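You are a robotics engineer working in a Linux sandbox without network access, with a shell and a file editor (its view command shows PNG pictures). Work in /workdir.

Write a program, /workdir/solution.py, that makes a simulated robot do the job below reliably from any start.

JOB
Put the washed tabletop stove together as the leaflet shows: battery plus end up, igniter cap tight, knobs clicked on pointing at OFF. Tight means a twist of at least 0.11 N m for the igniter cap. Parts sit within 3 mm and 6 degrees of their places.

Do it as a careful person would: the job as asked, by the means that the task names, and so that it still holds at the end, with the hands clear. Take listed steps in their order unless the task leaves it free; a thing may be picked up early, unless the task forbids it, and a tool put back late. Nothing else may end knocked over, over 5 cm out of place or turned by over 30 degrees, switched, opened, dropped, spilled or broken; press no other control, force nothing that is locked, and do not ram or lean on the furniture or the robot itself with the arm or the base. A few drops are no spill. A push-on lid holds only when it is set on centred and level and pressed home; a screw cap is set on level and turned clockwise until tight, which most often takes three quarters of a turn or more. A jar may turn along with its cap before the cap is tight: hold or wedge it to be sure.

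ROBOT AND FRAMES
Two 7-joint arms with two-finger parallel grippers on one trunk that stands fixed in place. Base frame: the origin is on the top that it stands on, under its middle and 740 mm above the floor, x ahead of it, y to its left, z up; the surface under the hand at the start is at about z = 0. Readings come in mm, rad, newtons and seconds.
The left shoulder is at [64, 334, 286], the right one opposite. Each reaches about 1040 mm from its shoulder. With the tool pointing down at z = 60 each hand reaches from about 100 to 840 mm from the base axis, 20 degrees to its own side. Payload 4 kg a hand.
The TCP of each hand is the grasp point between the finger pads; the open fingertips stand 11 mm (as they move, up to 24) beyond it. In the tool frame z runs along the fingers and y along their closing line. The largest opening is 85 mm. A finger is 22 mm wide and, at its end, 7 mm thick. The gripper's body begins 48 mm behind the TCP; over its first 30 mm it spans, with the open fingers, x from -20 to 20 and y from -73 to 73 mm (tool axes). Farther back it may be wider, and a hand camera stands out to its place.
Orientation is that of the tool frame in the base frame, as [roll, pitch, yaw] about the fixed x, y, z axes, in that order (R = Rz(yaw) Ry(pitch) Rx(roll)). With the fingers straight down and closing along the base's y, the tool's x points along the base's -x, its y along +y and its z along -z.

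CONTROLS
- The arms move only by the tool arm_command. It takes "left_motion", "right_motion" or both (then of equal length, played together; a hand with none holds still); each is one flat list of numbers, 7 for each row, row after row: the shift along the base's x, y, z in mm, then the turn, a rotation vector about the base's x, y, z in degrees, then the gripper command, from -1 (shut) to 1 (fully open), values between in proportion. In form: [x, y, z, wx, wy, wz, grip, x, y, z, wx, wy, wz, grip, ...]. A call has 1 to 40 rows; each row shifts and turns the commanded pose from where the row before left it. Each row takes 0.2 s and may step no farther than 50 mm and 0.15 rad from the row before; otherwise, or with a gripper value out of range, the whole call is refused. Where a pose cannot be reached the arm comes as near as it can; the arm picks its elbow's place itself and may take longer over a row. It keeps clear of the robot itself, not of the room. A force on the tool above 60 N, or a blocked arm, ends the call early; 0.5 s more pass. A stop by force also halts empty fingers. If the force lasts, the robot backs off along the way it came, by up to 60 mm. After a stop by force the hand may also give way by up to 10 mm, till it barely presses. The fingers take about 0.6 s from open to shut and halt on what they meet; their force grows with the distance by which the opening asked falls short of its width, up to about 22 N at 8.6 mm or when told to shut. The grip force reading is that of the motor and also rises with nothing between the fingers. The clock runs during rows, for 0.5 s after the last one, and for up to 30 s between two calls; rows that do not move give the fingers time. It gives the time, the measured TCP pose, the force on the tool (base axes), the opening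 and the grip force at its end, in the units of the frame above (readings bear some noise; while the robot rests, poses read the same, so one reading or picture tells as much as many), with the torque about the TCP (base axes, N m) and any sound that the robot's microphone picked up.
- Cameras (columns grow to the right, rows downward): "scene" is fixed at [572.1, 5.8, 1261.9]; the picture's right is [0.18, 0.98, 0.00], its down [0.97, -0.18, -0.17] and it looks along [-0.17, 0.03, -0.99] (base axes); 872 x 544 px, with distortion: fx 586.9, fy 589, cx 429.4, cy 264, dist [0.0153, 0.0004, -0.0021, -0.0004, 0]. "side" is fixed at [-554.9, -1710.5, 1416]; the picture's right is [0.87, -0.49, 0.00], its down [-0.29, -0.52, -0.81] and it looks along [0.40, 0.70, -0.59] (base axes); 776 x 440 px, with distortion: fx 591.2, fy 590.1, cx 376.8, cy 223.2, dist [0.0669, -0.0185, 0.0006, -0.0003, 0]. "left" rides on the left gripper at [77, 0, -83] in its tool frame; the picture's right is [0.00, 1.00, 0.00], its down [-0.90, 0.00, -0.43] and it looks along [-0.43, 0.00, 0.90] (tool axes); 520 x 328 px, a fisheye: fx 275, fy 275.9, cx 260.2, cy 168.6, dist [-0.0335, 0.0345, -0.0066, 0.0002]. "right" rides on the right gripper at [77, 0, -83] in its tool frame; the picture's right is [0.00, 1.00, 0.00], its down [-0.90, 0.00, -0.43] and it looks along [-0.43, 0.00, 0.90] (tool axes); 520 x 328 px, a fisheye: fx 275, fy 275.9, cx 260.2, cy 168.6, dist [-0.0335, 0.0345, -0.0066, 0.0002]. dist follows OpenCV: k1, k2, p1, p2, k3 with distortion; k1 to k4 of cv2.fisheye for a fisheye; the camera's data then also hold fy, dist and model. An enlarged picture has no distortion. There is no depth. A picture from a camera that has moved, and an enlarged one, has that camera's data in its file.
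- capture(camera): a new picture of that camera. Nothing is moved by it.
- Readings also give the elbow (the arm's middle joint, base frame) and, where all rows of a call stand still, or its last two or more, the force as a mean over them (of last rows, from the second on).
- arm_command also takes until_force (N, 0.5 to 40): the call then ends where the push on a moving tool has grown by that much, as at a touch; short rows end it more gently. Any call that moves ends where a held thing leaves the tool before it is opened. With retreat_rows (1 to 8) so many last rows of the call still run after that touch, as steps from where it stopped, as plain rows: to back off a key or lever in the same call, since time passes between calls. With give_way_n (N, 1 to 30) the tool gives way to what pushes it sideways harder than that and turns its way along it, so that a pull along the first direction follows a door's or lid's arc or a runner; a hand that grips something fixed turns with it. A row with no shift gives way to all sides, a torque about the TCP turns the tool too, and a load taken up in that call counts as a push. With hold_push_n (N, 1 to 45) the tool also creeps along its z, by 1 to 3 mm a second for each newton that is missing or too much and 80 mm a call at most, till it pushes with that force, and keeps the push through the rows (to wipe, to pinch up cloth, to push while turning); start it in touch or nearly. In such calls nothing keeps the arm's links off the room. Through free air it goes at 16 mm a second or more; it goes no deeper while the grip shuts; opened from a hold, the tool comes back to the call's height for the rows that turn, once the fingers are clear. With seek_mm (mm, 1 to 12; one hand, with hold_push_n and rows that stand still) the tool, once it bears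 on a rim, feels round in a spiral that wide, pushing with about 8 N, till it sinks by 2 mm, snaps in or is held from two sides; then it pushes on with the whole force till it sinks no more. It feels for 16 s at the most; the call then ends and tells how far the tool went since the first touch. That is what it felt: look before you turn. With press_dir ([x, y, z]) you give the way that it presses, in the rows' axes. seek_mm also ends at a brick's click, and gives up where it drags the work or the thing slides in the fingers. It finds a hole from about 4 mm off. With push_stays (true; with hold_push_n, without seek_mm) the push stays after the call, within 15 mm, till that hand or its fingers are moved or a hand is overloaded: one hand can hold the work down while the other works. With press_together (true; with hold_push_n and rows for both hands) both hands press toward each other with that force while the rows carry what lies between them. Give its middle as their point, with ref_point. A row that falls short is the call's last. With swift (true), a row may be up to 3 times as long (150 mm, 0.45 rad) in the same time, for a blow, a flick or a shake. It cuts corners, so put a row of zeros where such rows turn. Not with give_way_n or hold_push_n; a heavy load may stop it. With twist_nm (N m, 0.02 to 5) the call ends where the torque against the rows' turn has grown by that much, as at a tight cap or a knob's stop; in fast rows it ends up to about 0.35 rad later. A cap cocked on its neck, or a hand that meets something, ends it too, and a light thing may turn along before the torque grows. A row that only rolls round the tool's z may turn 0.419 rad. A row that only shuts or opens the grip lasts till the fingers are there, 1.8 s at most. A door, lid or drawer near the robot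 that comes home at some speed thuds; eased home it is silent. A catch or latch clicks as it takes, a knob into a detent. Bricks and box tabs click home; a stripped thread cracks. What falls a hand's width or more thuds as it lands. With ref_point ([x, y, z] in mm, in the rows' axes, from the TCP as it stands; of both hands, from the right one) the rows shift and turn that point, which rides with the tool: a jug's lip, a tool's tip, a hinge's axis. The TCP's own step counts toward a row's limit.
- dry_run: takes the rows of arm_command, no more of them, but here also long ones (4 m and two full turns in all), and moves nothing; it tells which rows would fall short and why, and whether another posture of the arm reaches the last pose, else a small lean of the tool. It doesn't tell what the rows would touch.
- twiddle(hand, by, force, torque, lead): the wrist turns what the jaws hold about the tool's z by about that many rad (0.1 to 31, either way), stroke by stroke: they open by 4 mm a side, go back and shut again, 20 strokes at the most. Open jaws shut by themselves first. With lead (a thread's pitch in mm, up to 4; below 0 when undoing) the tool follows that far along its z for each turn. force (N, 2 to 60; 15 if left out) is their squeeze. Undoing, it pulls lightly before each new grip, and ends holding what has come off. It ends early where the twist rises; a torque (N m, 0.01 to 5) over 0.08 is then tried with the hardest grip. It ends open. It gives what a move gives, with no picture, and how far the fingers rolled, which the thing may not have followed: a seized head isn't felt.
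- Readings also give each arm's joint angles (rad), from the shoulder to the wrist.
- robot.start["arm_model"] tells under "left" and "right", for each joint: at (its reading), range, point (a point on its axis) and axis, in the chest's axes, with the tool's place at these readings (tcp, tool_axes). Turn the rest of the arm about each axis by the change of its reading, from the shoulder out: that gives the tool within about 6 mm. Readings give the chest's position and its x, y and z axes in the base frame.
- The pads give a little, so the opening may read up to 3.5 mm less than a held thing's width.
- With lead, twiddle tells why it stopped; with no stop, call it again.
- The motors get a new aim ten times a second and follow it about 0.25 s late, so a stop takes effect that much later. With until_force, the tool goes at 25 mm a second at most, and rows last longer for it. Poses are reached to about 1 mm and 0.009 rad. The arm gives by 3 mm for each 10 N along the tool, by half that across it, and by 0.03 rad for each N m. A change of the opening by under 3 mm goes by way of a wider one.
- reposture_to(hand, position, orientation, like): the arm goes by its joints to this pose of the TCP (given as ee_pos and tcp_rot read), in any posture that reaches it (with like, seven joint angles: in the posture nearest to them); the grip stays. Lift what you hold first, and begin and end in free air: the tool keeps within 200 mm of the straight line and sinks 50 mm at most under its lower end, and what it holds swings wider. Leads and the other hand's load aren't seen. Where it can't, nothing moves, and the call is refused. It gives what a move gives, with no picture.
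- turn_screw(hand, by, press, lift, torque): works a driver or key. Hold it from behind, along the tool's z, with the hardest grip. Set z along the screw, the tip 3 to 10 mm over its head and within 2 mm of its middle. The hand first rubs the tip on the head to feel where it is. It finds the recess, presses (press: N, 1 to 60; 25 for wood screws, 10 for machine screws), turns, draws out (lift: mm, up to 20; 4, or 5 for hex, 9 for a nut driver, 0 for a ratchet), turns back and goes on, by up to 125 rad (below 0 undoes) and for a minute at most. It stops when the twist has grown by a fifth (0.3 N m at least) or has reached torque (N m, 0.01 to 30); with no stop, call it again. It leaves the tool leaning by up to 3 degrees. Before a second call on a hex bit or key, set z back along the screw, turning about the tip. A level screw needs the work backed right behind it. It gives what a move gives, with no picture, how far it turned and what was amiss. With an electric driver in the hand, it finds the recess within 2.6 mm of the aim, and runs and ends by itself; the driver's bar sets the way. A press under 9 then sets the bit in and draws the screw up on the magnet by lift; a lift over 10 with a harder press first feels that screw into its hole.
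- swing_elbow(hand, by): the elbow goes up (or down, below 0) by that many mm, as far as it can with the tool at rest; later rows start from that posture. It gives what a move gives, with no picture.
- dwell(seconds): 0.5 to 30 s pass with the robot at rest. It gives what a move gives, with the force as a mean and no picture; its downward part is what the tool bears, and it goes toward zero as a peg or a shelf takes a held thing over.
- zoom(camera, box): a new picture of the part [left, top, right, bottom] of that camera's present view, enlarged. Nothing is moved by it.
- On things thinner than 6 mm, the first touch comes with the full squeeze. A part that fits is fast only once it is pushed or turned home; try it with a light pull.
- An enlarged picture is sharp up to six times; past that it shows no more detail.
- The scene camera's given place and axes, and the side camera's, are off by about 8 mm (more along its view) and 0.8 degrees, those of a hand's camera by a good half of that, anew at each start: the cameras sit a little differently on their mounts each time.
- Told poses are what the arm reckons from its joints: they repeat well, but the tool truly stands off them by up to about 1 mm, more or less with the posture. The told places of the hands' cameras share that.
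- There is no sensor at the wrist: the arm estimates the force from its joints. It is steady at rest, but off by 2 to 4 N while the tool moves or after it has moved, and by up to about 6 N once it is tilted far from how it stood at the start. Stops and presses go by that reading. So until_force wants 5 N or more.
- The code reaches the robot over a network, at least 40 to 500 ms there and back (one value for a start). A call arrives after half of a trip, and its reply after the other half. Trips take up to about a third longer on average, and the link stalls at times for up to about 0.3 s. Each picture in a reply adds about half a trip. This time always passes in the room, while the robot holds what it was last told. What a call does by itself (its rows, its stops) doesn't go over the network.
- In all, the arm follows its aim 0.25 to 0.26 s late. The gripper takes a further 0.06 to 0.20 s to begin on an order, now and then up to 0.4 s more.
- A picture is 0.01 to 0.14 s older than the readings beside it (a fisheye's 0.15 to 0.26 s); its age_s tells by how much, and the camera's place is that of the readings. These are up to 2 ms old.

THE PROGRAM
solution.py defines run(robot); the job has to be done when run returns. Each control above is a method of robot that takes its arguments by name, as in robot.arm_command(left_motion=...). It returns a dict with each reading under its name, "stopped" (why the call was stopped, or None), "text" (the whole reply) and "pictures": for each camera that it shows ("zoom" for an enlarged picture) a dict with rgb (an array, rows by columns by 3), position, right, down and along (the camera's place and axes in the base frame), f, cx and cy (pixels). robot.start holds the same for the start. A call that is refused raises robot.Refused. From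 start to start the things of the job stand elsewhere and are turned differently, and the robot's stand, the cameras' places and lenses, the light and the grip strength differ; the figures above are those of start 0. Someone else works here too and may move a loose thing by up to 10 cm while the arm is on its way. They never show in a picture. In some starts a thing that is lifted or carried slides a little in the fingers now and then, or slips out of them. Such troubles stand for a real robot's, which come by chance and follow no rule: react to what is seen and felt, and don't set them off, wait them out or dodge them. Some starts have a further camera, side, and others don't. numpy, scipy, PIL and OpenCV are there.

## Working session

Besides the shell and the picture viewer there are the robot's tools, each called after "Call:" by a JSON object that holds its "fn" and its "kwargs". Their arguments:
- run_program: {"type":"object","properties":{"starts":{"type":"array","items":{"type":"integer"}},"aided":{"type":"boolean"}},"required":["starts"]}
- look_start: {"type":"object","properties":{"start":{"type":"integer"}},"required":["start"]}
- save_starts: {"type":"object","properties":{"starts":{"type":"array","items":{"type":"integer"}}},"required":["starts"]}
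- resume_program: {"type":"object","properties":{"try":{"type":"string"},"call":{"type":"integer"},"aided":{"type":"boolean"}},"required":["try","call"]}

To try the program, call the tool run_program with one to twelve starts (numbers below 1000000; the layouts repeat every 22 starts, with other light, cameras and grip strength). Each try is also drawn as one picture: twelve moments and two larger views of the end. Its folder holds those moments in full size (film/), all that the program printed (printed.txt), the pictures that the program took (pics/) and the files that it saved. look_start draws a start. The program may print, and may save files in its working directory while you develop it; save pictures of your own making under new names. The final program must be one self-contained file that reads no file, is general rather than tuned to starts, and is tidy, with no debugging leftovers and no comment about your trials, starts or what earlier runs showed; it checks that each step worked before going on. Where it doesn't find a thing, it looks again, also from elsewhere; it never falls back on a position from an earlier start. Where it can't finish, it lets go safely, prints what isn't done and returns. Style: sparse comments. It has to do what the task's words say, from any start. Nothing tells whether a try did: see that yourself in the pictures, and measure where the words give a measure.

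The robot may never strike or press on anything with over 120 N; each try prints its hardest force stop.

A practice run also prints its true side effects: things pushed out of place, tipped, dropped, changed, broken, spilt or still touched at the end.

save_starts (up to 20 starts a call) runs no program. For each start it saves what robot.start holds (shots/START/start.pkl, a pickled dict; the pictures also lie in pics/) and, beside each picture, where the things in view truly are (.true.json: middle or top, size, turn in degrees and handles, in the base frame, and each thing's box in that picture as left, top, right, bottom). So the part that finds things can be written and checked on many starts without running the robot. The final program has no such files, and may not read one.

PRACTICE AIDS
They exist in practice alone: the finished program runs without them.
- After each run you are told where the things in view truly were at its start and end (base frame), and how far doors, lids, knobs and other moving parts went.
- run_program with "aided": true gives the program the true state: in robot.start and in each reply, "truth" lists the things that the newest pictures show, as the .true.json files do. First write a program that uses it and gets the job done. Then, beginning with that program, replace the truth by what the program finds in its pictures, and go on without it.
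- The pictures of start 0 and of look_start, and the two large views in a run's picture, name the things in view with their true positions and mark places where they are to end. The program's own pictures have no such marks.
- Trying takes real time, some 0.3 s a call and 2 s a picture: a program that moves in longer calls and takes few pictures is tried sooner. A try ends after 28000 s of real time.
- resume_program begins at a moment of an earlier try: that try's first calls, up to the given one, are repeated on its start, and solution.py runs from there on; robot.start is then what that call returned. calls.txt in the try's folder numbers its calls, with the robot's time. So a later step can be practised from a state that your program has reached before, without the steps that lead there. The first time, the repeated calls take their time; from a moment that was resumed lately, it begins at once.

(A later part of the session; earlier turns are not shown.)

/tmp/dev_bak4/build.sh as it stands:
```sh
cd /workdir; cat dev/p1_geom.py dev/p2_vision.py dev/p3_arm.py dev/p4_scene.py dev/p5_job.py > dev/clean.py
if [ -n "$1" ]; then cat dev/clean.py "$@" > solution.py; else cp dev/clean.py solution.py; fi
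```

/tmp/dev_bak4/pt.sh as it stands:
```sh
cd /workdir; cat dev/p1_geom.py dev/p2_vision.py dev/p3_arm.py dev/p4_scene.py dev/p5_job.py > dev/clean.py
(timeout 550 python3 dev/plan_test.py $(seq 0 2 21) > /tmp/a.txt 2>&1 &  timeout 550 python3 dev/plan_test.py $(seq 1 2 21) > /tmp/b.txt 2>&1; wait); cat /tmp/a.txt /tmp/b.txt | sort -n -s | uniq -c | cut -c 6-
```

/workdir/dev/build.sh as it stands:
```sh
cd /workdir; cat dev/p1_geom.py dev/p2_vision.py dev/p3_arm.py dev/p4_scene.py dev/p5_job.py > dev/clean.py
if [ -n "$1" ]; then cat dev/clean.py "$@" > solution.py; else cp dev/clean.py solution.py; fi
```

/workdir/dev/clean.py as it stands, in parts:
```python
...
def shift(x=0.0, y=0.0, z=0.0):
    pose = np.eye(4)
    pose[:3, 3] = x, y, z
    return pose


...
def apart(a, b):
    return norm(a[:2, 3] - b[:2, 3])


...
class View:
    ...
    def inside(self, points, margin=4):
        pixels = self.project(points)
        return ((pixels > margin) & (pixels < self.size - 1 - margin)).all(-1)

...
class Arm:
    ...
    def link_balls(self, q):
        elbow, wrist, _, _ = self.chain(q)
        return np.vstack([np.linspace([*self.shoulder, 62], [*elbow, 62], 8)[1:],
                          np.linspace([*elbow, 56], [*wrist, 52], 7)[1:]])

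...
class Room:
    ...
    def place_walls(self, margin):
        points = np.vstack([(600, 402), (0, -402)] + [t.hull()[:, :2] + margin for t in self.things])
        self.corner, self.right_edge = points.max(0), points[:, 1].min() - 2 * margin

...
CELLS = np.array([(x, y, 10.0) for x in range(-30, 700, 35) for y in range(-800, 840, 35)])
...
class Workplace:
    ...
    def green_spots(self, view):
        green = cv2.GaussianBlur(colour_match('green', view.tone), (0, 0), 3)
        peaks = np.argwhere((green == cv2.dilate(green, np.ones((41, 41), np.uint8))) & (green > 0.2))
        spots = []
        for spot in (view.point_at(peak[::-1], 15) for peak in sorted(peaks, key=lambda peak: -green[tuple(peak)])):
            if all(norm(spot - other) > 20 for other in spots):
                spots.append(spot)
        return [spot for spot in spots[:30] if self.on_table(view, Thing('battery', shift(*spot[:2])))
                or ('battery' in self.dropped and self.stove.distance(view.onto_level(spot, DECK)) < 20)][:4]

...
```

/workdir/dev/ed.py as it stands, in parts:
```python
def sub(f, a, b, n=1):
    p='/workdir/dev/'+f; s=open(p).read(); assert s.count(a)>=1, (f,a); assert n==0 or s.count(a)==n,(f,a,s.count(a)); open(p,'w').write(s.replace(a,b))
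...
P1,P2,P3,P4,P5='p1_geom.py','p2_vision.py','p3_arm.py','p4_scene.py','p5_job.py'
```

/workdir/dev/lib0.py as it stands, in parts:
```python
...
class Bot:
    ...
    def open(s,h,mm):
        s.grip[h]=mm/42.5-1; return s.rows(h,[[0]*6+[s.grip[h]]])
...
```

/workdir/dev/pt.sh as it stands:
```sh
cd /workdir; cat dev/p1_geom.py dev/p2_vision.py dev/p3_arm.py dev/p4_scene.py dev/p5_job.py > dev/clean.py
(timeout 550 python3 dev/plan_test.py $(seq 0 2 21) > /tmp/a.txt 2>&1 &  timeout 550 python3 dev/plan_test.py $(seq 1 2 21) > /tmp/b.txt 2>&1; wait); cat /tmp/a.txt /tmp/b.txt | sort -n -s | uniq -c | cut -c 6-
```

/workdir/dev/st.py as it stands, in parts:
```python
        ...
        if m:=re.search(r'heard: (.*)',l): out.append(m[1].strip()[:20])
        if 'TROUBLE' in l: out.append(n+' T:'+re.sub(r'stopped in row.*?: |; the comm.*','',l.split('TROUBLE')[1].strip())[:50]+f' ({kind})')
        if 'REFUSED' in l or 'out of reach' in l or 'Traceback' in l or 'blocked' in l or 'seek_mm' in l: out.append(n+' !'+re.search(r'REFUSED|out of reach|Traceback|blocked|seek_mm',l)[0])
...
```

View /workdir/pics/m.png

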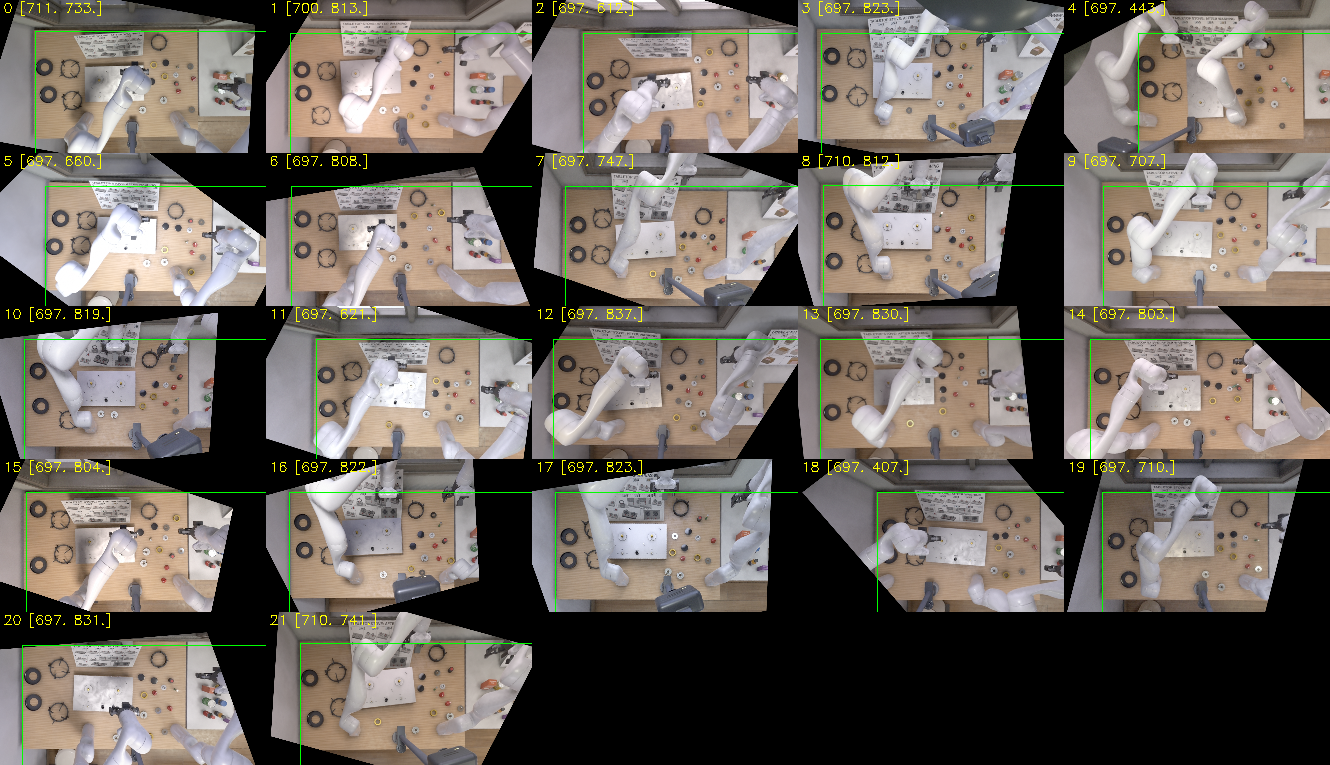

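```bash
cd /workdir; cat dev/ed.py; cat > /tmp/e.py <<'E'
exec(open('/workdir/dev/ed.py').read())
sub(P3,"""np.linspace([*self.shoulder, 62], [*elbow, 62], 8)[1:],
""","""np.linspace([*self.shoulder, 62], [*elbow, 62], 8)[1:-1], [*elbow, 77],
""")
sub(P3,"[(600, 402), (0, -402)]","[(600, 415), (0, -415)]")
sub(P5,"""        spots = []
        for i in np.argsort(cost):
            if room[i] > 15 and inside[i] > 10 and all(norm(CELLS[i, :2] - spot[:2, 3]) > 80 for spot in spots):
                spots.append(shift(*CELLS[i, :2]))
""","""        spots, tried = [], [plan.goal for plan in self.failed[-3:]]
        for i in np.argsort(cost):
            spot = shift(*CELLS[i, :2])
            if room[i] > 15 and inside[i] > 10 and all(apart(spot, other) > 80 for other in spots + tried):
                spots.append(spot)
""")
E
python3 /tmp/e.py; grep -n "next_move\|spot_again\|take_in" runs/024_start51/log.txt | sed -n '9,34p' | cut -c1-170; cat dev/dt.py; cat dev/dc.py; grep -n "next_move\|spot_again" runs/024_start58/log.txt | tail -6 | cut -c1-170
```

```text
def sub(f, a, b, n=1):
    p='/workdir/dev/'+f; s=open(p).read(); assert s.count(a)>=1, (f,a); assert n==0 or s.count(a)==n,(f,a,s.count(a)); open(p,'w').write(s.replace(a,b))
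def between(f, a, b, new):
    p='/workdir/dev/'+f; s=open(p).read(); i=s.index(a); j=s.index(b,i) if b else len(s); open(p,'w').write(s[:i]+new+s[j:])
P1,P2,P3,P4,P5='p1_geom.py','p2_vision.py','p3_arm.py','p4_scene.py','p5_job.py'
20: 25    50 take_in scene missing ['burner head', 'burner cap', 'pan support'] #16
21: 26    50 take_in scene missing ['burner head', 'burner cap', 'pan support'] #17
23: 28    57 take_in right missing ['burner head', 'pan support'] #18
25: 30    61 take_in left missing ['pan support'] #19
26: 31    61 take_in scene missing ['pan support'] #20
29: 34    71 take_in left missing ['pan support'] #21
30: 35    71 take_in scene missing ['pan support'] #22
33: 38    86 take_in right missing ['pan support'] #23
56: 38    86 next_move == left drip pan [402.6 660.4  -0. ] y0.1 t0.0 s0.79 cost 0.01 lean 0 open 17 final True goal [312.8  55.9  68. ] 
60: 42    96 spot_again True drip pan [401.9 660.6   0.1] y0.1 t0.0 s0.92 sc 0.93 TRUE d[-0.1  0.6  0.1] y41.0 t0 z[0.0, 16.0] #24
74: 55   120 take_in left missing ['drip pan', 'pan support'] #25
75: 56   120 take_in scene missing ['drip pan', 'pan support'] #26
76: 57   120 take_in scene missing ['drip pan', 'pan support'] #27
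77: 58   120 take_in scene missing ['drip pan', 'pan support'] #28
78: 59   120 take_in scene missing ['drip pan', 'pan support'] #29
79: 60   120 take_in scene missing ['drip pan', 'pan support'] #30
81: 62   186 take_in left missing ['drip pan', 'pan support'] #31
82: 63   186 take_in scene missing ['drip pan'] #32
84: 63   186 next_move == left drip pan [170.4 639.7  43.3] y-127.8 t58.9 s0.61 ASTRAY cost 4.09 lean 32 open 17 final True goal [312.8  55.9  68. ] 
90: 69   226 spot_again False drip pan [170.4 639.7  43.3] y-127.8 t58.9 s0.61 ASTRAY sc 0.10 #33
92: 71   241 spot_again False drip pan [170.4 639.7  43.3] y-127.8 t58.9 s0.61 ASTRAY sc 0.14 #34
96: 74   250 take_in left missing ['drip pan'] #35
97: 75   250 take_in scene missing [] #36
99: 75   250 next_move == left drip pan [378.9 108.4 118.8] y4.6 t64.1 s0.72 ASTRAY cost 1.99 lean 23 open 17 final True goal [312.8  55.9  68. ] 
102: 78   272 spot_again False drip pan [378.9 108.4 118.8] y4.6 t64.1 s0.72 ASTRAY sc 0.02 #37
104: 80   281 spot_again False drip pan [378.9 108.4 118.8] y4.6 t64.1 s0.72 ASTRAY sc 0.01 #38
exec(open('/workdir/dev/vt.py').read());exec(open('/workdir/dev/dc.py').read())
for ci,(r,n,kind,pics) in enumerate(drop_cases(sys.argv[1])):
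    if ci%2!=int(sys.argv[2]) or (sys.argv[3:] and sys.argv[3] not in kind): continue
    lies=[l for l in open(r.dir+'/log.txt') if l.split()[:1]==[str(n+2)] and 'lies' in l][0].split('lies')[1].strip()
    print('==',r.dir[-2:],n,kind,lies)
    job=offline_job(r,pics[0]['n']+1);job.room.things[:]=r.things(pics[0]['state']);job.stove=job.room.of_kind('stove')[0];job.dropped={kind}
    k=0
    for i in range(pics[0]['pic'],pics[-1]['pic']+1):
        v=r.view(i,pics[0]['state'])
        if v.camera.name!='scene' or k>2: continue
        k+=1;t0=time.time();middle=v.point_at(v.size/2,0);reach=min(430,.55*v.size.max()/v.scale(middle))
        f=[t for z in (0,DECK) for t in job.find_astray(v,kind,v.onto_level(middle,z),reach)];f.sort(key=lambda t:-t.score);g=[]
        for t in f:
            if t.score>.45 and all(norm(t.middle()-u.middle())>15 for u in g): g.append(t)
        print('   #%d %.0fs'%(i,time.time()-t0),' | '.join('%s t%.0f s%.2f'%(t.middle().round(),tilt_of(t.pose),t.score) for t in g[:3]),flush=True)
# drop cases: (run, call, kind, truth, picture indices)
import re
def drop_cases(pattern):
    out=[]
    for d in sorted(glob.glob('/workdir/runs/'+pattern)):
        if not os.path.exists(d+'/log.txt'): continue
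        r=Run(d.split('/')[-1])
        for l in open(d+'/log.txt'):
            m=re.match(r'\s*(\d+)\s+\d+ FORCED DROP ([a-z ]+) \[',l)
            if m:
                n,kind=int(m.group(1)),m.group(2)
                cs=[c for c in r.d['cases'] if c['n']>n];pics=[]
                for c in cs:
                    if c['fn']!='take_in' or len(pics)>5: break
                    pics.append(c)
                out.append((r,n,kind,pics))
    return out
582:448  1229 next_move == right knob [145. -65.   0.] y90.0 t0.0 s0.94 cost 2.62 lean 0 open 23 final True goal [236.1 298.   77.5] 
586:452  1242 spot_again True knob [144.7 -64.4   0.1] y-270.0 t0.0 s0.94 sc 0.83 TRUE d[-0.3 -0.4 -0.1] y91.0 t0 z[0.0, 28.0] #109
605:467  1277 spot_again True knob [93.  38.6 18. ] y-73.9 t90.0 s0.66 sc 0.65 #112
606:467  1277 next_move log failed AttributeError("'str' object has no attribute 'arm'")
610:469  1287 spot_again False knob [93.  38.6 18. ] y-73.9 t90.0 s0.66 sc 0.10 #113
611:469  1287 next_move log failed AttributeError("'str' object has no attribute 'arm'")
```

```bash
cd /workdir; for f in runs/01[4-9]*/log.txt runs/02*/log.txt; do grep -H "STOP.*held thing\|slipped out" $f | sed 's/runs.//; s/.log.txt//; s/stopped in row//; s/  */ /g; s/F \[.*op/op/' | cut -c1-120; done; cat dev/st.py dev/fe.py
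```

```text
014_start0:113 196 16r L [384.3 -17.6 148.1] op 0.0 STOP 8 (left hand): the held thing left the tool; 
014_start2:138 281 11r R [ 303.4 -198.2 135.5] op 0.0 STOP 7 (right hand): the held thing left the tool; 
014_start4: 95 173 3r R [ 277.2 -482.3 48.9] op 0.0 STOP 3 (right hand): the held thing left the tool; 
014_start4: 95 173 TROUBLE the flame ring slipped out of the fingers
014_start4:207 367 16r L [282. 84.9 183.8] op 0.0 STOP 8 (left hand): the held thing left the tool; 
015_start1:115 192 18r L [402.9 51.3 147.9] op 0.0 STOP 9 (left hand): the held thing left the tool; 
015_start1:164 269 TROUBLE the pan support slipped out of the fingers
015_start1:165 270 5r L [104.3 614.4 119.8] op 0.0 STOP 3 (left hand): the held thing left the tool; 
015_start2:172 315 21r R [ 407.2 -328.3 133.4] op 0.0 STOP 8 (right hand): the held thing left the tool; 
018_start17: 97 175 14r L [ 234.6 -226.9 90.5] op 0.0 STOP 3 (left hand): the held thing left the tool; 
018_start17:133 234 11r R [ 423.8 -161. 64.3] op 0.0 STOP 2 (right hand): the held thing left the tool; 
018_start17:183 322 TROUBLE the wok ring slipped out of the fingers
018_start17:184 323 6r L [ 546.8 -112.4 64.7] op 0.0 STOP 2 (left hand): the held thing left the tool; 
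018_start18: 35 67 25r R [368. 139.5 107.1] op 0.0 STOP 8 (right hand): the held thing left the tool; 
018_start20: 31 55 TROUBLE the drip pan slipped out of the fingers
018_start20: 32 56 6r L [312.8 700.3 56.5] op 0.0 STOP 2 (left hand): the held thing left the tool; 
018_start20:133 242 11r R [389.7 27.1 145.4] op 0.0 STOP 9 (right hand): the held thing left the tool; 
018_start20:290 644 15r L [249.3 32. 148. ] op 0.0 STOP 12 (left hand): the held thing left the tool; 
018_start21:284 674 24r L [319. -91.3 185.3] op 0.0 STOP 17 (left hand): the held thing left the tool; heard: thud
018_start32: 68 143 17r L [150.9 249.4 68.1] op 0.0 STOP 2 (left hand): the held thing left the tool; 
020_start33:176 375 2r R [ 378.8 -360.3 48.3] op 0.0 STOP 2 (right hand): the held thing left the tool; 
020_start33:176 375 TROUBLE the burner cap slipped out of the fingers
020_start33:354 963 12r R [ 343.5 -393.4 91.8] op 0.0 STOP 7 (right hand): the held thing left the tool; 
020_start41:684 1773 29r R [ 109.5 -166.5 108.9] op 0.0 STOP 20 (right hand): the held thing left the tool 
023_start41: 44 1976 34r R [ 443.4 -172.3 98.6] op 0.0 STOP 28 (right hand): the held thing left the tool 
024_start54:110 417 7r L {'until_force': 10} [429.8 373.2 145.1] op 0.0 STOP 7 (left hand): the held thing left the tool
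024_start54:143 531 11r R [220. 223.3 139.3] op 0.0 STOP 7 (right hand): the held thing left the tool; 
024_start58:120 226 8r L [ 270.7 -105.4 48.9] op 0.0 STOP 1 (left hand): the held thing left the tool; 
024_start58:381 900 14r L [224.8 110.8 136.8] op 0.0 STOP 14 (left hand): the held thing left the tool; heard: thud
import sys,glob,re,numpy as np
def vec(s): return np.array([float(x) for x in s.replace(',',' ').split()])
for d in [d for a in sys.argv[1:] for d in sorted(glob.glob(f'/workdir/runs/{a}*'))]:
    out=[];kind=''
    for l in open(d+'/log.txt'):
        n=l.split()[0] if l.strip() else ''
        if 'STATE' in l: kind=l.split('STATE')[1].strip().split()[-1]
        if m:=re.search(r'sight_load (\w*) (.*) sc ([\d.]+) t([\d.]+) slid \[(.*?)\](?: TRUE d\[(.*?)\] y\S+ t(\d+))?',l):
            s=vec(m[5]);e=np.abs(vec(m[6])).max() if m[6] else 0
            if m[1] or float(m[3])<.5 or abs(s[:3]).max()>2.6 or abs(s[3:]).max()>3 or e>1.7: out.append(f'{n} load {m[1]}{kind} sc{m[3]} t{m[4]}/{m[7]} {s.tolist()} e{e:.1f}')
        if (m:=re.search(r' lower (\S+)',l)) and (m[1]=='RAISED' or abs(float(m[1]))>1.3) and not(kind=='battery' and m[1][0]=='-'): out.append(f'{n} lower {kind} {m[1][:5]}')
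        if m:=re.search(r'is_seated (\w+) (.*) sc ([\d.]+) off \[(.*?)\]',l):
            s=vec(m[4])
            if m[1]!='True' or float(m[3])<.55 or np.linalg.norm(s[:3])>1.8 or abs(s[3:]).max()>2.2: out.append(f'{n} seated {m[1]} {kind} sc{m[3]} {s.tolist()}')
        if m:=re.search(r'spot_again True (.*?) \[.* sc ([\d.]+)(?: TRUE d\[(.*?)\])?',l):
            if float(m[2])<.55 or (m[3] and np.abs(vec(m[3])).max()>2): out.append(f'{n} spot {m[1]} sc{m[2]} d{m[3]}')
        if m:=re.search(r'twist_borne (\S+)',l): out.append('twist %s'%m[1][:4])
        if m:=re.search(r'heard: (.*)',l): out.append(m[1].strip()[:20])
        if 'TROUBLE' in l: out.append(n+' T:'+re.sub(r'stopped in row.*?: |; the comm.*','',l.split('TROUBLE')[1].strip())[:50]+f' ({kind})')
        if 'REFUSED' in l or 'out of reach' in l or 'Traceback' in l or 'blocked' in l or 'seek_mm' in l: out.append(n+' !'+re.search(r'REFUSED|out of reach|Traceback|blocked|seek_mm',l)[0])
        if 'final False' in l: out.append(n+' relay '+l.split('==')[1].split('[')[0].strip())
    print(d.split('/')[-1],' | '.join(out))
import sys,glob,re,numpy as np
np.set_printoptions(precision=1,suppress=True)
res={}
for d in [d for a in sys.argv[1:] for d in sorted(glob.glob(f'/workdir/runs/{a}*'))]:
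    log=open(d+'/log.txt').read();v=lambda s:np.array(s.split(),float)[:2]
    e=[(m[1],v(m[2])-v(m[3])) for m in re.finditer(r'is_seated True (.*) sc \S+ off \[(.*?)\] TRUE d\[(.*?)\]',log)]
    ref=np.mean([x for k,x in e if k in('burner head','battery','bezel','knob')]+[-v(re.search(r'calibrate .*TRUE d\[(.*?)\]',log)[1])],0)
    for k,x in e: res.setdefault(k,[]).append(np.linalg.norm(x-ref))
for k,x in res.items(): print(k,len(x),'rms %.2f'%np.sqrt(np.mean(np.square(x))),np.sort(x)[-4:])
```

```bash
cd /workdir; bash dev/pt.sh | cut -c1-150; bash dev/build.sh dev/harness.py
```

```text
 1 0 t=407 cpu=32 repos=1 arms=42 hea:L0.9/12 rin:R0.3/12 sup:L0.5/12 rin:R0.5 bat:R0.5 bez:R0.9 bez:R1.3/32 **kno:R1.5/32 kno:R0.6
 1 1 t=403 cpu=30 repos=0 arms=37 hea:L0.9/12 hea:R0.7/12 rin:L0.5/12 rin:L1.0/12 bat:R0.7 bez:L1.3/12 bez:L0.8 **kno:R1.3/12 kno:R1.0
 1 2 t=396 cpu=28 repos=1 arms=55 pan:L0.9/22 hea:R0.4/12 rin:L1.0/12 cap:R0.6 cap:R0.7/12 sup:L0.7/22 bez:R0.9/12 bez:R1.3/32 kno:R0.5
 1 3 t=394 cpu=28 repos=2 arms=34 rin:L0.8/12 bat:R0.7 bez:R1.3 bez:L1.4/12 kno:R1.7
 1 4 t=416 cpu=33 repos=0 arms=52 pan:L0.4/12 hea:R0.4/12 rin:R0.4/12 rin:R1.0/32 cap:R0.4/12 cap:R0.7/22 bat:R2.5/45 bez:R1.1/12 bez:R1.0/22 **kno:R0
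 1 5 t=411 cpu=31 repos=1 arms=51 pan:L0.3/12 hea:R1.2/42 rin:L0.6 rin:R1.2/32 cap:R0.6 cap:R0.4/12 sup:L0.4/12 bat:R0.6/12 bez:R0.6 bez:R0.8/12 **kno
 1 6 t=407 cpu=30 repos=0 arms=39 hea:L0.4/12 hea:L1.1/22 bat:R0.7 bez:L1.3/12 bez:L1.5/22 **kno:R1.8/12 kno:R1.4
 1 7 t=421 cpu=35 repos=1 arms=20 pan:L0.4/12 hea:L0.8/12 hea:L1.5/12 rin:L0.5/12 rin:R0.7/12 cap:L0.7/12 cap:R0.4/12 sup:L0.4/12 rin:R0.6 bat:R1.0/12
 1 8 t=391 cpu=34 repos=1 arms=34 hea:L1.0/12 rin:L0.7 sup:L0.6/12 bat:L0.7/12 bez:L1.1/12 bez:L1.2/12 kno:R1.1
 1 9 t=405 cpu=36 repos=1 arms=38 pan:L0.4/12 rin:L0.5 rin:R0.8/22 cap:R0.6 sup:L0.5/12 rin:R0.5 bat:R0.5 bez:R1.3/12 bez:L1.5/22 **kno:R0.9/12 kno:R0
 1 10 t=447 cpu=36 repos=1 arms=34 hea:R1.4/12 **hea:L2.6/42n sup:L0.5/12 bat:R1.3/22 bez:R1.1 bez:R1.6/32 **kno:L2.0 kno:R1.5
 1 11 t=383 cpu=31 repos=0 arms=50 pan:L0.5/12 hea:L0.8/12 hea:R0.9/32 rin:R0.5 rin:R0.7/22 cap:R0.6/12 cap:R0.4/12 sup:L0.6/22 bat:R0.6/12 bez:R0.6 b
 1 12 t=392 cpu=31 repos=1 arms=22 hea:L0.6 hea:R1.4/42 rin:L0.5/12 rin:R1.7/42 cap:L0.4/12 bat:R0.7 bez:R1.3 bez:L0.6 kno:R1.7
 1 13 t=395 cpu=31 repos=2 arms=62 rin:R0.8/12 bat:R0.7 bez:L1.0/12 bez:R0.5 kno:R1.6
 1 14 t=425 cpu=32 repos=1 arms=35 hea:L0.9/22 hea:R0.7/12 rin:R0.5/12 sup:L0.4/12 bat:R2.5/45 bez:R1.0 bez:L0.7 **kno:R3.3/32 kno:R2.3
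 1 15 t=442 cpu=34 repos=4 arms=42 bat:R0.7 bez:R1.2 bez:R1.1/12 **kno:L2.5/12 kno:R1.5
 1 16 t=430 cpu=32 repos=2 arms=49 rin:R1.2/32 bat:R0.7 bez:R1.1 bez:L1.0/12 **kno:R1.9/22 kno:R0.8
 1 17 t=391 cpu=29 repos=1 arms=36 hea:L0.7/22 rin:L0.5 cap:L0.5 bat:R0.7 bez:R1.1 bez:L1.4/12 kno:R1.8
 1 18 t=377 cpu=30 repos=1 arms=39 pan:R0.6 hea:R0.4/12 hea:R0.9/32 rin:R0.3/12 rin:R0.6/12 cap:R0.4/12 bat:R0.7/12 bez:R1.1/22
 1 19 t=393 cpu=32 repos=1 arms=56 pan:L0.6/12 hea:L0.7/22 rin:L0.5 rin:R0.5 bat:R0.6 bez:R1.2/12 bez:R1.4/32 **kno:R2.3/32 kno:R0.6
 1 20 t=395 cpu=29 repos=1 arms=45 hea:R0.5 rin:L0.6 bat:R0.9 bez:L1.4/12 bez:R2.3/42 kno:R1.6
 1 21 t=401 cpu=32 repos=0 arms=47 hea:R1.3/42 rin:L0.7/22 rin:L0.9/12 sup:L0.4/12 rin:R0.5 bat:R0.6 bez:R0.8 bez:R1.0/22 **kno:R0.9/12 kno:R0.5
```

Call:
{"fn": "run_program", "kwargs": {"starts": [76,73,78,92,80,84,69,72], "aided": true}}

```text
start 76: the program ran to its end; ended at 685 s after 330 calls; force stops 0; side effects: none; picture: runs/026_start76/film.png
truly, at the start (base frame, mm): tabletop stove middle [327.0, 215.0, 46.0], turned -90.0 degrees; drip pan middle [214.0, 710.0, 8.0], turned 124.0 degrees; burner head middle [154.0, 256.0, 13.0], turned 5.0 degrees; flame ring middle [217.0, -58.0, 7.0], turned -99.0 degrees; burner cap middle [315.0, -60.0, 6.0], turned 8.0 degrees; pan support middle [111.0, 501.0, 30.0], turned 90.0 degrees; knob bezel middle [179.0, -305.0, 5.0], turned -100.0 degrees; drip pan middle [479.0, 732.0, 8.0], turned -172.0 degrees; burner head middle [149.0, 156.0, 13.0], turned -100.0 degrees; flame ring middle [290.0, -140.0, 7.0], turned -69.0 degrees; burner cap middle [380.0, -155.0, 6.0], turned 95.0 degrees; pan support middle [437.0, 546.0, 30.0], turned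 105.0 degrees; knob bezel middle [504.0, -282.0, 5.0], turned 15.0 degrees; wok ring middle [565.0, -111.0, 20.0], turned 174.0 degrees; battery middle [261.0, -308.0, 25.0], turned 97.0 degrees; stove knob middle [235.0, -230.0, 14.0], turned -5.0 degrees
truly, at the end (base frame, mm): tabletop stove middle [327.0, 215.0, 46.0], turned -90.0 degrees; drip pan middle [357.0, 319.0, 76.0], turned 79.0 degrees; burner head middle [357.0, 109.0, 86.0], turned -90.0 degrees; flame ring middle [358.0, 319.0, 100.0], turned -24.0 degrees; burner cap middle [357.0, 319.0, 106.0], turned 68.0 degrees; pan support middle [357.0, 320.0, 98.0], turned 0.0 degrees; knob bezel middle [237.0, 111.0, 73.0], turned -69.0 degrees; drip pan middle [358.0, 109.0, 76.0], turned 112.0 degrees; burner head middle [357.0, 319.0, 86.0], turned -90.0 degrees; flame ring middle [358.0, 109.0, 100.0], turned -39.0 degrees; burner cap middle [357.0, 110.0, 106.0], turned 125.0 degrees; pan support middle [358.0, 110.0, 98.0], turned 0.0 degrees; knob bezel middle [237.0, 321.0, 73.0], turned 68.0 degrees; wok ring middle [357.0, 320.0, 140.0], turned 0.0 degrees; battery middle [238.0, 215.0, 77.0], turned 98.0 degrees; stove knob middle [237.0, 110.0, 91.0], turned -90.0 degrees
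330   685 END cpu 63 pics 68

start 73: the program ran to its end; ended at 950 s after 378 calls; force stops 0; side effects: none; picture: runs/026_start73/film.png
truly, at the start (base frame, mm): tabletop stove middle [274.0, 158.0, 46.0], turned -85.0 degrees; drip pan middle [182.0, 659.0, 8.0], turned -85.0 degrees; burner head middle [6.0, -94.0, 13.0], turned 61.0 degrees; flame ring middle [249.0, -123.0, 7.0], turned -95.0 degrees; burner cap middle [340.0, -128.0, 6.0], turned -88.0 degrees; pan support middle [183.0, 488.0, 30.0], turned -106.0 degrees; knob bezel middle [161.0, -157.0, 5.0], turned 175.0 degrees; drip pan middle [402.0, 660.0, 8.0], turned 41.0 degrees; burner head middle [75.0, -189.0, 13.0], turned -51.0 degrees; flame ring middle [45.0, 97.0, 7.0], turned 8.0 degrees; burner cap middle [339.0, -201.0, 6.0], turned -83.0 degrees; pan support middle [453.0, 480.0, 30.0], turned -89.0 degrees; knob bezel middle [325.0, -344.0, 5.0], turned -3.0 degrees; wok ring middle [477.0, -273.0, 20.0], turned -63.0 degrees; battery middle [277.0, -314.0, 25.0], turned -13.0 degrees; stove knob middle [154.0, -242.0, 14.0], turned -73.0 degrees
truly, at the end (base frame, mm): tabletop stove middle [274.0, 158.0, 46.0], turned -85.0 degrees; drip pan middle [296.0, 264.0, 76.0], turned -138.0 degrees; burner head middle [314.0, 56.0, 86.0], turned -85.0 degrees; flame ring middle [296.0, 265.0, 100.0], turned -45.0 degrees; burner cap middle [296.0, 265.0, 106.0], turned -38.0 degrees; pan support middle [296.0, 264.0, 98.0], turned -175.0 degrees; knob bezel middle [194.0, 46.0, 73.0], turned 178.0 degrees; drip pan middle [313.0, 55.0, 76.0], turned -44.0 degrees; burner head middle [296.0, 265.0, 86.0], turned -86.0 degrees; flame ring middle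 [314.0, 56.0, 100.0], turned 9.0 degrees; burner cap middle [314.0, 56.0, 106.0], turned -64.0 degrees; pan support middle [314.0, 56.0, 98.0], turned -175.0 degrees; knob bezel middle [176.0, 256.0, 73.0], turned -34.0 degrees; wok ring middle [296.0, 265.0, 140.0], turned -85.0 degrees; battery middle [184.0, 152.0, 77.0], turned 71.0 degrees; stove knob middle [193.0, 46.0, 91.0], turned -85.0 degrees
Trying again: stopped in row 8 (left hand): the held thing left the tool; the commanded pose is now the measured one.
Trying again: the wok ring slipped out of the fingers.
378   950 END cpu 76 pics 79

start 78: the program ran to its end; ended at 650 s after 314 calls; force stops 0; side effects: none; picture: runs/026_start78/film.png
truly, at the start (base frame, mm): tabletop stove middle [310.0, 224.0, 46.0], turned -86.0 degrees; drip pan middle [238.0, 750.0, 8.0], turned -55.0 degrees; burner head middle [223.0, -189.0, 13.0], turned -17.0 degrees; flame ring middle [118.0, -101.0, 7.0], turned -63.0 degrees; burner cap middle [345.0, -49.0, 6.0], turned -104.0 degrees; pan support middle [224.0, 564.0, 30.0], turned -95.0 degrees; knob bezel middle [243.0, -114.0, 5.0], turned -84.0 degrees; drip pan middle [513.0, 709.0, 8.0], turned -94.0 degrees; burner head middle [150.0, -297.0, 13.0], turned -77.0 degrees; flame ring middle [40.0, -231.0, 7.0], turned 78.0 degrees; burner cap middle [422.0, -149.0, 6.0], turned -116.0 degrees; pan support middle [422.0, 547.0, 30.0], turned -94.0 degrees; knob bezel middle [541.0, -286.0, 5.0], turned 139.0 degrees; wok ring middle [579.0, -115.0, 20.0], turned 3.0 degrees; battery middle [423.0, -245.0, 25.0], turned -133.0 degrees; stove knob middle [322.0, -187.0, 14.0], turned -91.0 degrees
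truly, at the end (base frame, mm): tabletop stove middle [310.0, 224.0, 46.0], turned -86.0 degrees; drip pan middle [333.0, 331.0, 76.0], turned -80.0 degrees; burner head middle [333.0, 331.0, 86.0], turned -86.0 degrees; flame ring middle [332.0, 331.0, 100.0], turned 1.0 degrees; burner cap middle [333.0, 331.0, 106.0], turned -40.0 degrees; pan support middle [332.0, 331.0, 98.0], turned -175.0 degrees; knob bezel middle [229.0, 112.0, 73.0], turned -66.0 degrees; drip pan middle [348.0, 122.0, 76.0], turned -165.0 degrees; burner head middle [347.0, 122.0, 86.0], turned -86.0 degrees; flame ring middle [348.0, 123.0, 100.0], turned 7.0 degrees; burner cap middle [348.0, 122.0, 106.0], turned -82.0 degrees; pan support middle [348.0, 123.0, 98.0], turned -175.0 degrees; knob bezel middle [213.0, 323.0, 73.0], turned 173.0 degrees; wok ring middle [334.0, 331.0, 140.0], turned -175.0 degrees; battery middle [221.0, 218.0, 77.0], turned -71.0 degrees; stove knob middle [213.0, 322.0, 91.0], turned -86.0 degrees
314   650 END cpu 60 pics 64

start 92: the program ran to its end; ended at 883 s after 362 calls; force stops 0; side effects: none; picture: runs/026_start92/film.png
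truly, at the start (base frame, mm): tabletop stove middle [280.0, -87.0, 46.0], turned 1.0 degrees; drip pan middle [289.0, 333.0, 8.0], turned 165.0 degrees; burner head middle [169.0, -585.0, 13.0], turned -44.0 degrees; flame ring middle [276.0, -481.0, 7.0], turned 25.0 degrees; burner cap middle [265.0, -325.0, 6.0], turned -89.0 degrees; pan support middle [269.0, 169.0, 30.0], turned 91.0 degrees; knob bezel middle [200.0, -489.0, 5.0], turned -94.0 degrees; drip pan middle [474.0, 356.0, 8.0], turned 4.0 degrees; burner head middle [455.0, -343.0, 13.0], turned 29.0 degrees; flame ring middle [183.0, -391.0, 7.0], turned -121.0 degrees; burner cap middle [368.0, -463.0, 6.0], turned 60.0 degrees; pan support middle [587.0, 170.0, 30.0], turned -85.0 degrees; knob bezel middle [10.0, -641.0, 5.0], turned -73.0 degrees; wok ring middle [575.0, -530.0, 20.0], turned 173.0 degrees; battery middle [312.0, -687.0, 7.0], turned -53.0 degrees; stove knob middle [279.0, -591.0, 14.0], turned -25.0 degrees
truly, at the end (base frame, mm): tabletop stove middle [280.0, -87.0, 46.0], turned 1.0 degrees; drip pan middle [176.0, -60.0, 76.0], turned 49.0 degrees; burner head middle [385.0, -55.0, 86.0], turned 2.0 degrees; flame ring middle [175.0, -60.0, 100.0], turned 116.0 degrees; burner cap middle [385.0, -56.0, 106.0], turned -43.0 degrees; pan support middle [176.0, -59.0, 98.0], turned -178.0 degrees; knob bezel middle [388.0, -175.0, 73.0], turned -18.0 degrees; drip pan middle [385.0, -56.0, 76.0], turned -71.0 degrees; burner head middle [175.0, -59.0, 86.0], turned 1.0 degrees; flame ring middle [385.0, -56.0, 100.0], turned -45.0 degrees; burner cap middle [175.0, -60.0, 106.0], turned 151.0 degrees; pan support middle [385.0, -56.0, 98.0], turned -89.0 degrees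; knob bezel middle [178.0, -180.0, 73.0], turned 83.0 degrees; wok ring middle [176.0, -59.0, 140.0], turned 3.0 degrees; battery middle [283.0, -178.0, 77.0], turned -86.0 degrees; stove knob middle [177.0, -180.0, 91.0], turned 1.0 degrees
Trying again: stopped in row 1 (left hand): the held thing left the tool; the commanded pose is now the measured one.
362   882 END cpu 153 pics 82

start 80: the program ran to its end; ended at 779 s after 388 calls; force stops 0; side effects: none; picture: runs/026_start80/film.png
truly, at the start (base frame, mm): tabletop stove middle [328.0, 195.0, 46.0], turned -89.0 degrees; drip pan middle [119.0, 694.0, 8.0], turned 47.0 degrees; burner head middle [122.0, 176.0, 13.0], turned -164.0 degrees; flame ring middle [286.0, -289.0, 7.0], turned -104.0 degrees; burner cap middle [401.0, -60.0, 6.0], turned -91.0 degrees; pan support middle [197.0, 507.0, 30.0], turned -179.0 degrees; knob bezel middle [489.0, -264.0, 5.0], turned -178.0 degrees; drip pan middle [450.0, 716.0, 8.0], turned 177.0 degrees; burner head middle [113.0, 84.0, 13.0], turned 60.0 degrees; flame ring middle [271.0, -104.0, 7.0], turned -110.0 degrees; burner cap middle [383.0, -147.0, 6.0], turned -119.0 degrees; pan support middle [412.0, 535.0, 30.0], turned -80.0 degrees; knob bezel middle [36.0, -111.0, 5.0], turned -89.0 degrees; wok ring middle [572.0, -119.0, 20.0], turned 144.0 degrees; battery middle [387.0, -273.0, 7.0], turned 27.0 degrees; stove knob middle [145.0, -216.0, 14.0], turned 174.0 degrees
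truly, at the end (base frame, mm): tabletop stove middle [328.0, 195.0, 46.0], turned -89.0 degrees; drip pan middle [357.0, 300.0, 76.0], turned -27.0 degrees; burner head middle [357.0, 300.0, 86.0], turned -88.0 degrees; flame ring middle [361.0, 91.0, 100.0], turned -58.0 degrees; burner cap middle [358.0, 300.0, 106.0], turned -30.0 degrees; pan support middle [357.0, 300.0, 98.0], turned 92.0 degrees; knob bezel middle [237.0, 299.0, 73.0], turned -171.0 degrees; drip pan middle [360.0, 91.0, 76.0], turned 102.0 degrees; burner head middle [360.0, 91.0, 86.0], turned -89.0 degrees; flame ring middle [358.0, 300.0, 100.0], turned -49.0 degrees; burner cap middle [361.0, 91.0, 106.0], turned -88.0 degrees; pan support middle [360.0, 91.0, 98.0], turned -179.0 degrees; knob bezel middle [240.0, 88.0, 73.0], turned -37.0 degrees; wok ring middle [357.0, 300.0, 140.0], turned 3.0 degrees; battery middle [239.0, 194.0, 77.0], turned -80.0 degrees; stove knob middle [240.0, 89.0, 91.0], turned -91.0 degrees
Trying again: the bezel slipped out of the fingers.
Trying again: stopped in row 7 (right hand): the held thing left the tool; the commanded pose is now the measured one.
388   779 END cpu 93 pics 80

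start 84: the program ran to its end; ended at 933 s after 397 calls; force stops 0; side effects: none; picture: runs/026_start84/film.png
truly, at the start (base frame, mm): tabletop stove middle [316.0, -186.0, 46.0], turned -94.0 degrees; drip pan middle [247.0, 320.0, 8.0], turned -38.0 degrees; burner head middle [136.0, -457.0, 13.0], turned -139.0 degrees; flame ring middle [100.0, -548.0, 7.0], turned 143.0 degrees; burner cap middle [385.0, -471.0, 6.0], turned -87.0 degrees; pan support middle [239.0, 126.0, 30.0], turned -92.0 degrees; knob bezel middle [513.0, -708.0, 5.0], turned 87.0 degrees; drip pan middle [452.0, 311.0, 8.0], turned 151.0 degrees; burner head middle [255.0, -576.0, 13.0], turned -134.0 degrees; flame ring middle [302.0, -491.0, 7.0], turned 22.0 degrees; burner cap middle [393.0, -540.0, 6.0], turned -89.0 degrees; pan support middle [538.0, 137.0, 30.0], turned -92.0 degrees; knob bezel middle [125.0, -667.0, 5.0], turned 72.0 degrees; wok ring middle [565.0, -527.0, 20.0], turned -89.0 degrees; battery middle [449.0, -561.0, 25.0], turned -37.0 degrees; stove knob middle [364.0, -696.0, 14.0], turned -17.0 degrees
truly, at the end (base frame, mm): tabletop stove middle [316.0, -186.0, 46.0], turned -94.0 degrees; drip pan middle [337.0, -293.0, 76.0], turned -43.0 degrees; burner head middle [337.0, -293.0, 86.0], turned -95.0 degrees; flame ring middle [338.0, -293.0, 100.0], turned -131.0 degrees; burner cap middle [337.0, -293.0, 106.0], turned -47.0 degrees; pan support middle [337.0, -292.0, 98.0], turned -5.0 degrees; knob bezel middle [235.0, -74.0, 73.0], turned 173.0 degrees; drip pan middle [354.0, -84.0, 76.0], turned 31.0 degrees; burner head middle [354.0, -83.0, 86.0], turned -95.0 degrees; flame ring middle [355.0,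 -84.0, 100.0], turned 93.0 degrees; burner cap middle [354.0, -84.0, 106.0], turned 41.0 degrees; pan support middle [355.0, -84.0, 98.0], turned -94.0 degrees; knob bezel middle [219.0, -283.0, 73.0], turned -177.0 degrees; wok ring middle [355.0, -84.0, 140.0], turned -3.0 degrees; battery middle [227.0, -178.0, 77.0], turned 32.0 degrees; stove knob middle [218.0, -284.0, 91.0], turned -95.0 degrees
Trying again: stopped in row 9 (right hand): the held thing left the tool; the commanded pose is now the measured one.
Trying again: stopped in row 1 (right hand): the held thing left the tool; the commanded pose is now the measured one.
397   933 END cpu 149 pics 86

start 69: the program ran to its end; ended at 663 s after 320 calls; force stops 0; side effects: none; picture: runs/026_start69/film.png
truly, at the start (base frame, mm): tabletop stove middle [322.0, 201.0, 46.0], turned -90.0 degrees; drip pan middle [243.0, 736.0, 8.0], turned 46.0 degrees; burner head middle [175.0, -81.0, 13.0], turned 55.0 degrees; flame ring middle [11.0, -178.0, 7.0], turned -145.0 degrees; burner cap middle [391.0, -60.0, 6.0], turned -90.0 degrees; pan support middle [226.0, 530.0, 30.0], turned -127.0 degrees; knob bezel middle [123.0, 148.0, 5.0], turned -42.0 degrees; drip pan middle [515.0, 717.0, 8.0], turned 90.0 degrees; burner head middle [307.0, -150.0, 13.0], turned -28.0 degrees; flame ring middle [600.0, -254.0, 7.0], turned 88.0 degrees; burner cap middle [436.0, -156.0, 6.0], turned -54.0 degrees; pan support middle [505.0, 535.0, 30.0], turned 171.0 degrees; knob bezel middle [154.0, -242.0, 5.0], turned 154.0 degrees; wok ring middle [581.0, -100.0, 20.0], turned 95.0 degrees; battery middle [437.0, -307.0, 25.0], turned -47.0 degrees; stove knob middle [307.0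, -236.0, 14.0], turned -60.0 degrees
truly, at the end (base frame, mm): tabletop stove middle [322.0, 201.0, 46.0], turned -90.0 degrees; drip pan middle [354.0, 305.0, 76.0], turned 1.0 degrees; burner head middle [353.0, 306.0, 86.0], turned -90.0 degrees; burner cap middle [352.0, 306.0, 106.0], turned -30.0 degrees; pan support middle [353.0, 306.0, 98.0], turned 180.0 degrees; knob bezel middle [233.0, 307.0, 73.0], turned -58.0 degrees; drip pan middle [351.0, 96.0, 76.0], turned 14.0 degrees; burner head middle [351.0, 96.0, 86.0], turned -90.0 degrees; flame ring middle [351.0, 96.0, 100.0], turned 28.0 degrees; burner cap middle [351.0, 96.0, 106.0], turned -24.0 degrees; pan support middle [350.0, 96.0, 98.0], turned 90.0 degrees; knob bezel middle [232.0, 97.0, 73.0], turned 63.0 degrees; wok ring middle [354.0, 305.0, 140.0], turned -90.0 degrees; battery middle [232.0, 202.0, 77.0], turned 29.0 degrees; stove knob middle [233.0, 307.0, 91.0], turned -90.0 degrees; stove knob middle [231.0, 97.0, 91.0], turned -90.0 degrees
320   663 END cpu 63 pics 69

start 72: the program ran to its end; ended at 703 s after 359 calls; force stops 0; side effects: none; picture: runs/026_start72/film.png
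truly, at the start (base frame, mm): tabletop stove middle [364.0, 230.0, 46.0], turned -89.0 degrees; drip pan middle [226.0, 721.0, 8.0], turned -140.0 degrees; burner head middle [158.0, 50.0, 13.0], turned -74.0 degrees; flame ring middle [470.0, -118.0, 7.0], turned 107.0 degrees; burner cap middle [404.0, -32.0, 6.0], turned -65.0 degrees; pan support middle [162.0, 542.0, 30.0], turned -89.0 degrees; knob bezel middle [124.0, -236.0, 5.0], turned -11.0 degrees; drip pan middle [457.0, 717.0, 8.0], turned 150.0 degrees; burner head middle [91.0, -64.0, 13.0], turned 67.0 degrees; flame ring middle [493.0, -320.0, 7.0], turned -101.0 degrees; burner cap middle [255.0, -40.0, 6.0], turned 149.0 degrees; pan support middle [432.0, 535.0, 30.0], turned -87.0 degrees; knob bezel middle [229.0, -202.0, 5.0], turned -16.0 degrees; wok ring middle [600.0, -148.0, 20.0], turned 177.0 degrees; battery middle [549.0, -254.0, 25.0], turned 120.0 degrees; stove knob middle [286.0, -273.0, 14.0], turned -57.0 degrees
truly, at the end (base frame, mm): tabletop stove middle [364.0, 230.0, 46.0], turned -89.0 degrees; drip pan middle [396.0, 125.0, 76.0], turned 130.0 degrees; burner head middle [392.0, 335.0, 86.0], turned -89.0 degrees; flame ring middle [393.0, 335.0, 100.0], turned 153.0 degrees; burner cap middle [396.0, 125.0, 106.0], turned -48.0 degrees; pan support middle [392.0, 335.0, 98.0], turned -89.0 degrees; knob bezel middle [276.0, 123.0, 73.0], turned -85.0 degrees; drip pan middle [393.0, 335.0, 76.0], turned 92.0 degrees; burner head middle [396.0, 125.0, 86.0], turned -89.0 degrees; flame ring middle [396.0, 126.0, 100.0], turned -39.0 degrees; burner cap middle [392.0, 334.0, 106.0], turned -149.0 degrees; pan support middle [395.0, 127.0, 98.0], turned -179.0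 degrees; knob bezel middle [273.0, 334.0, 73.0], turned 97.0 degrees; wok ring middle [394.0, 335.0, 140.0], turned 1.0 degrees; battery middle [273.0, 230.0, 77.0], turned 180.0 degrees; stove knob middle [272.0, 334.0, 91.0], turned -90.0 degrees
359   703 END cpu 70 pics 79
```

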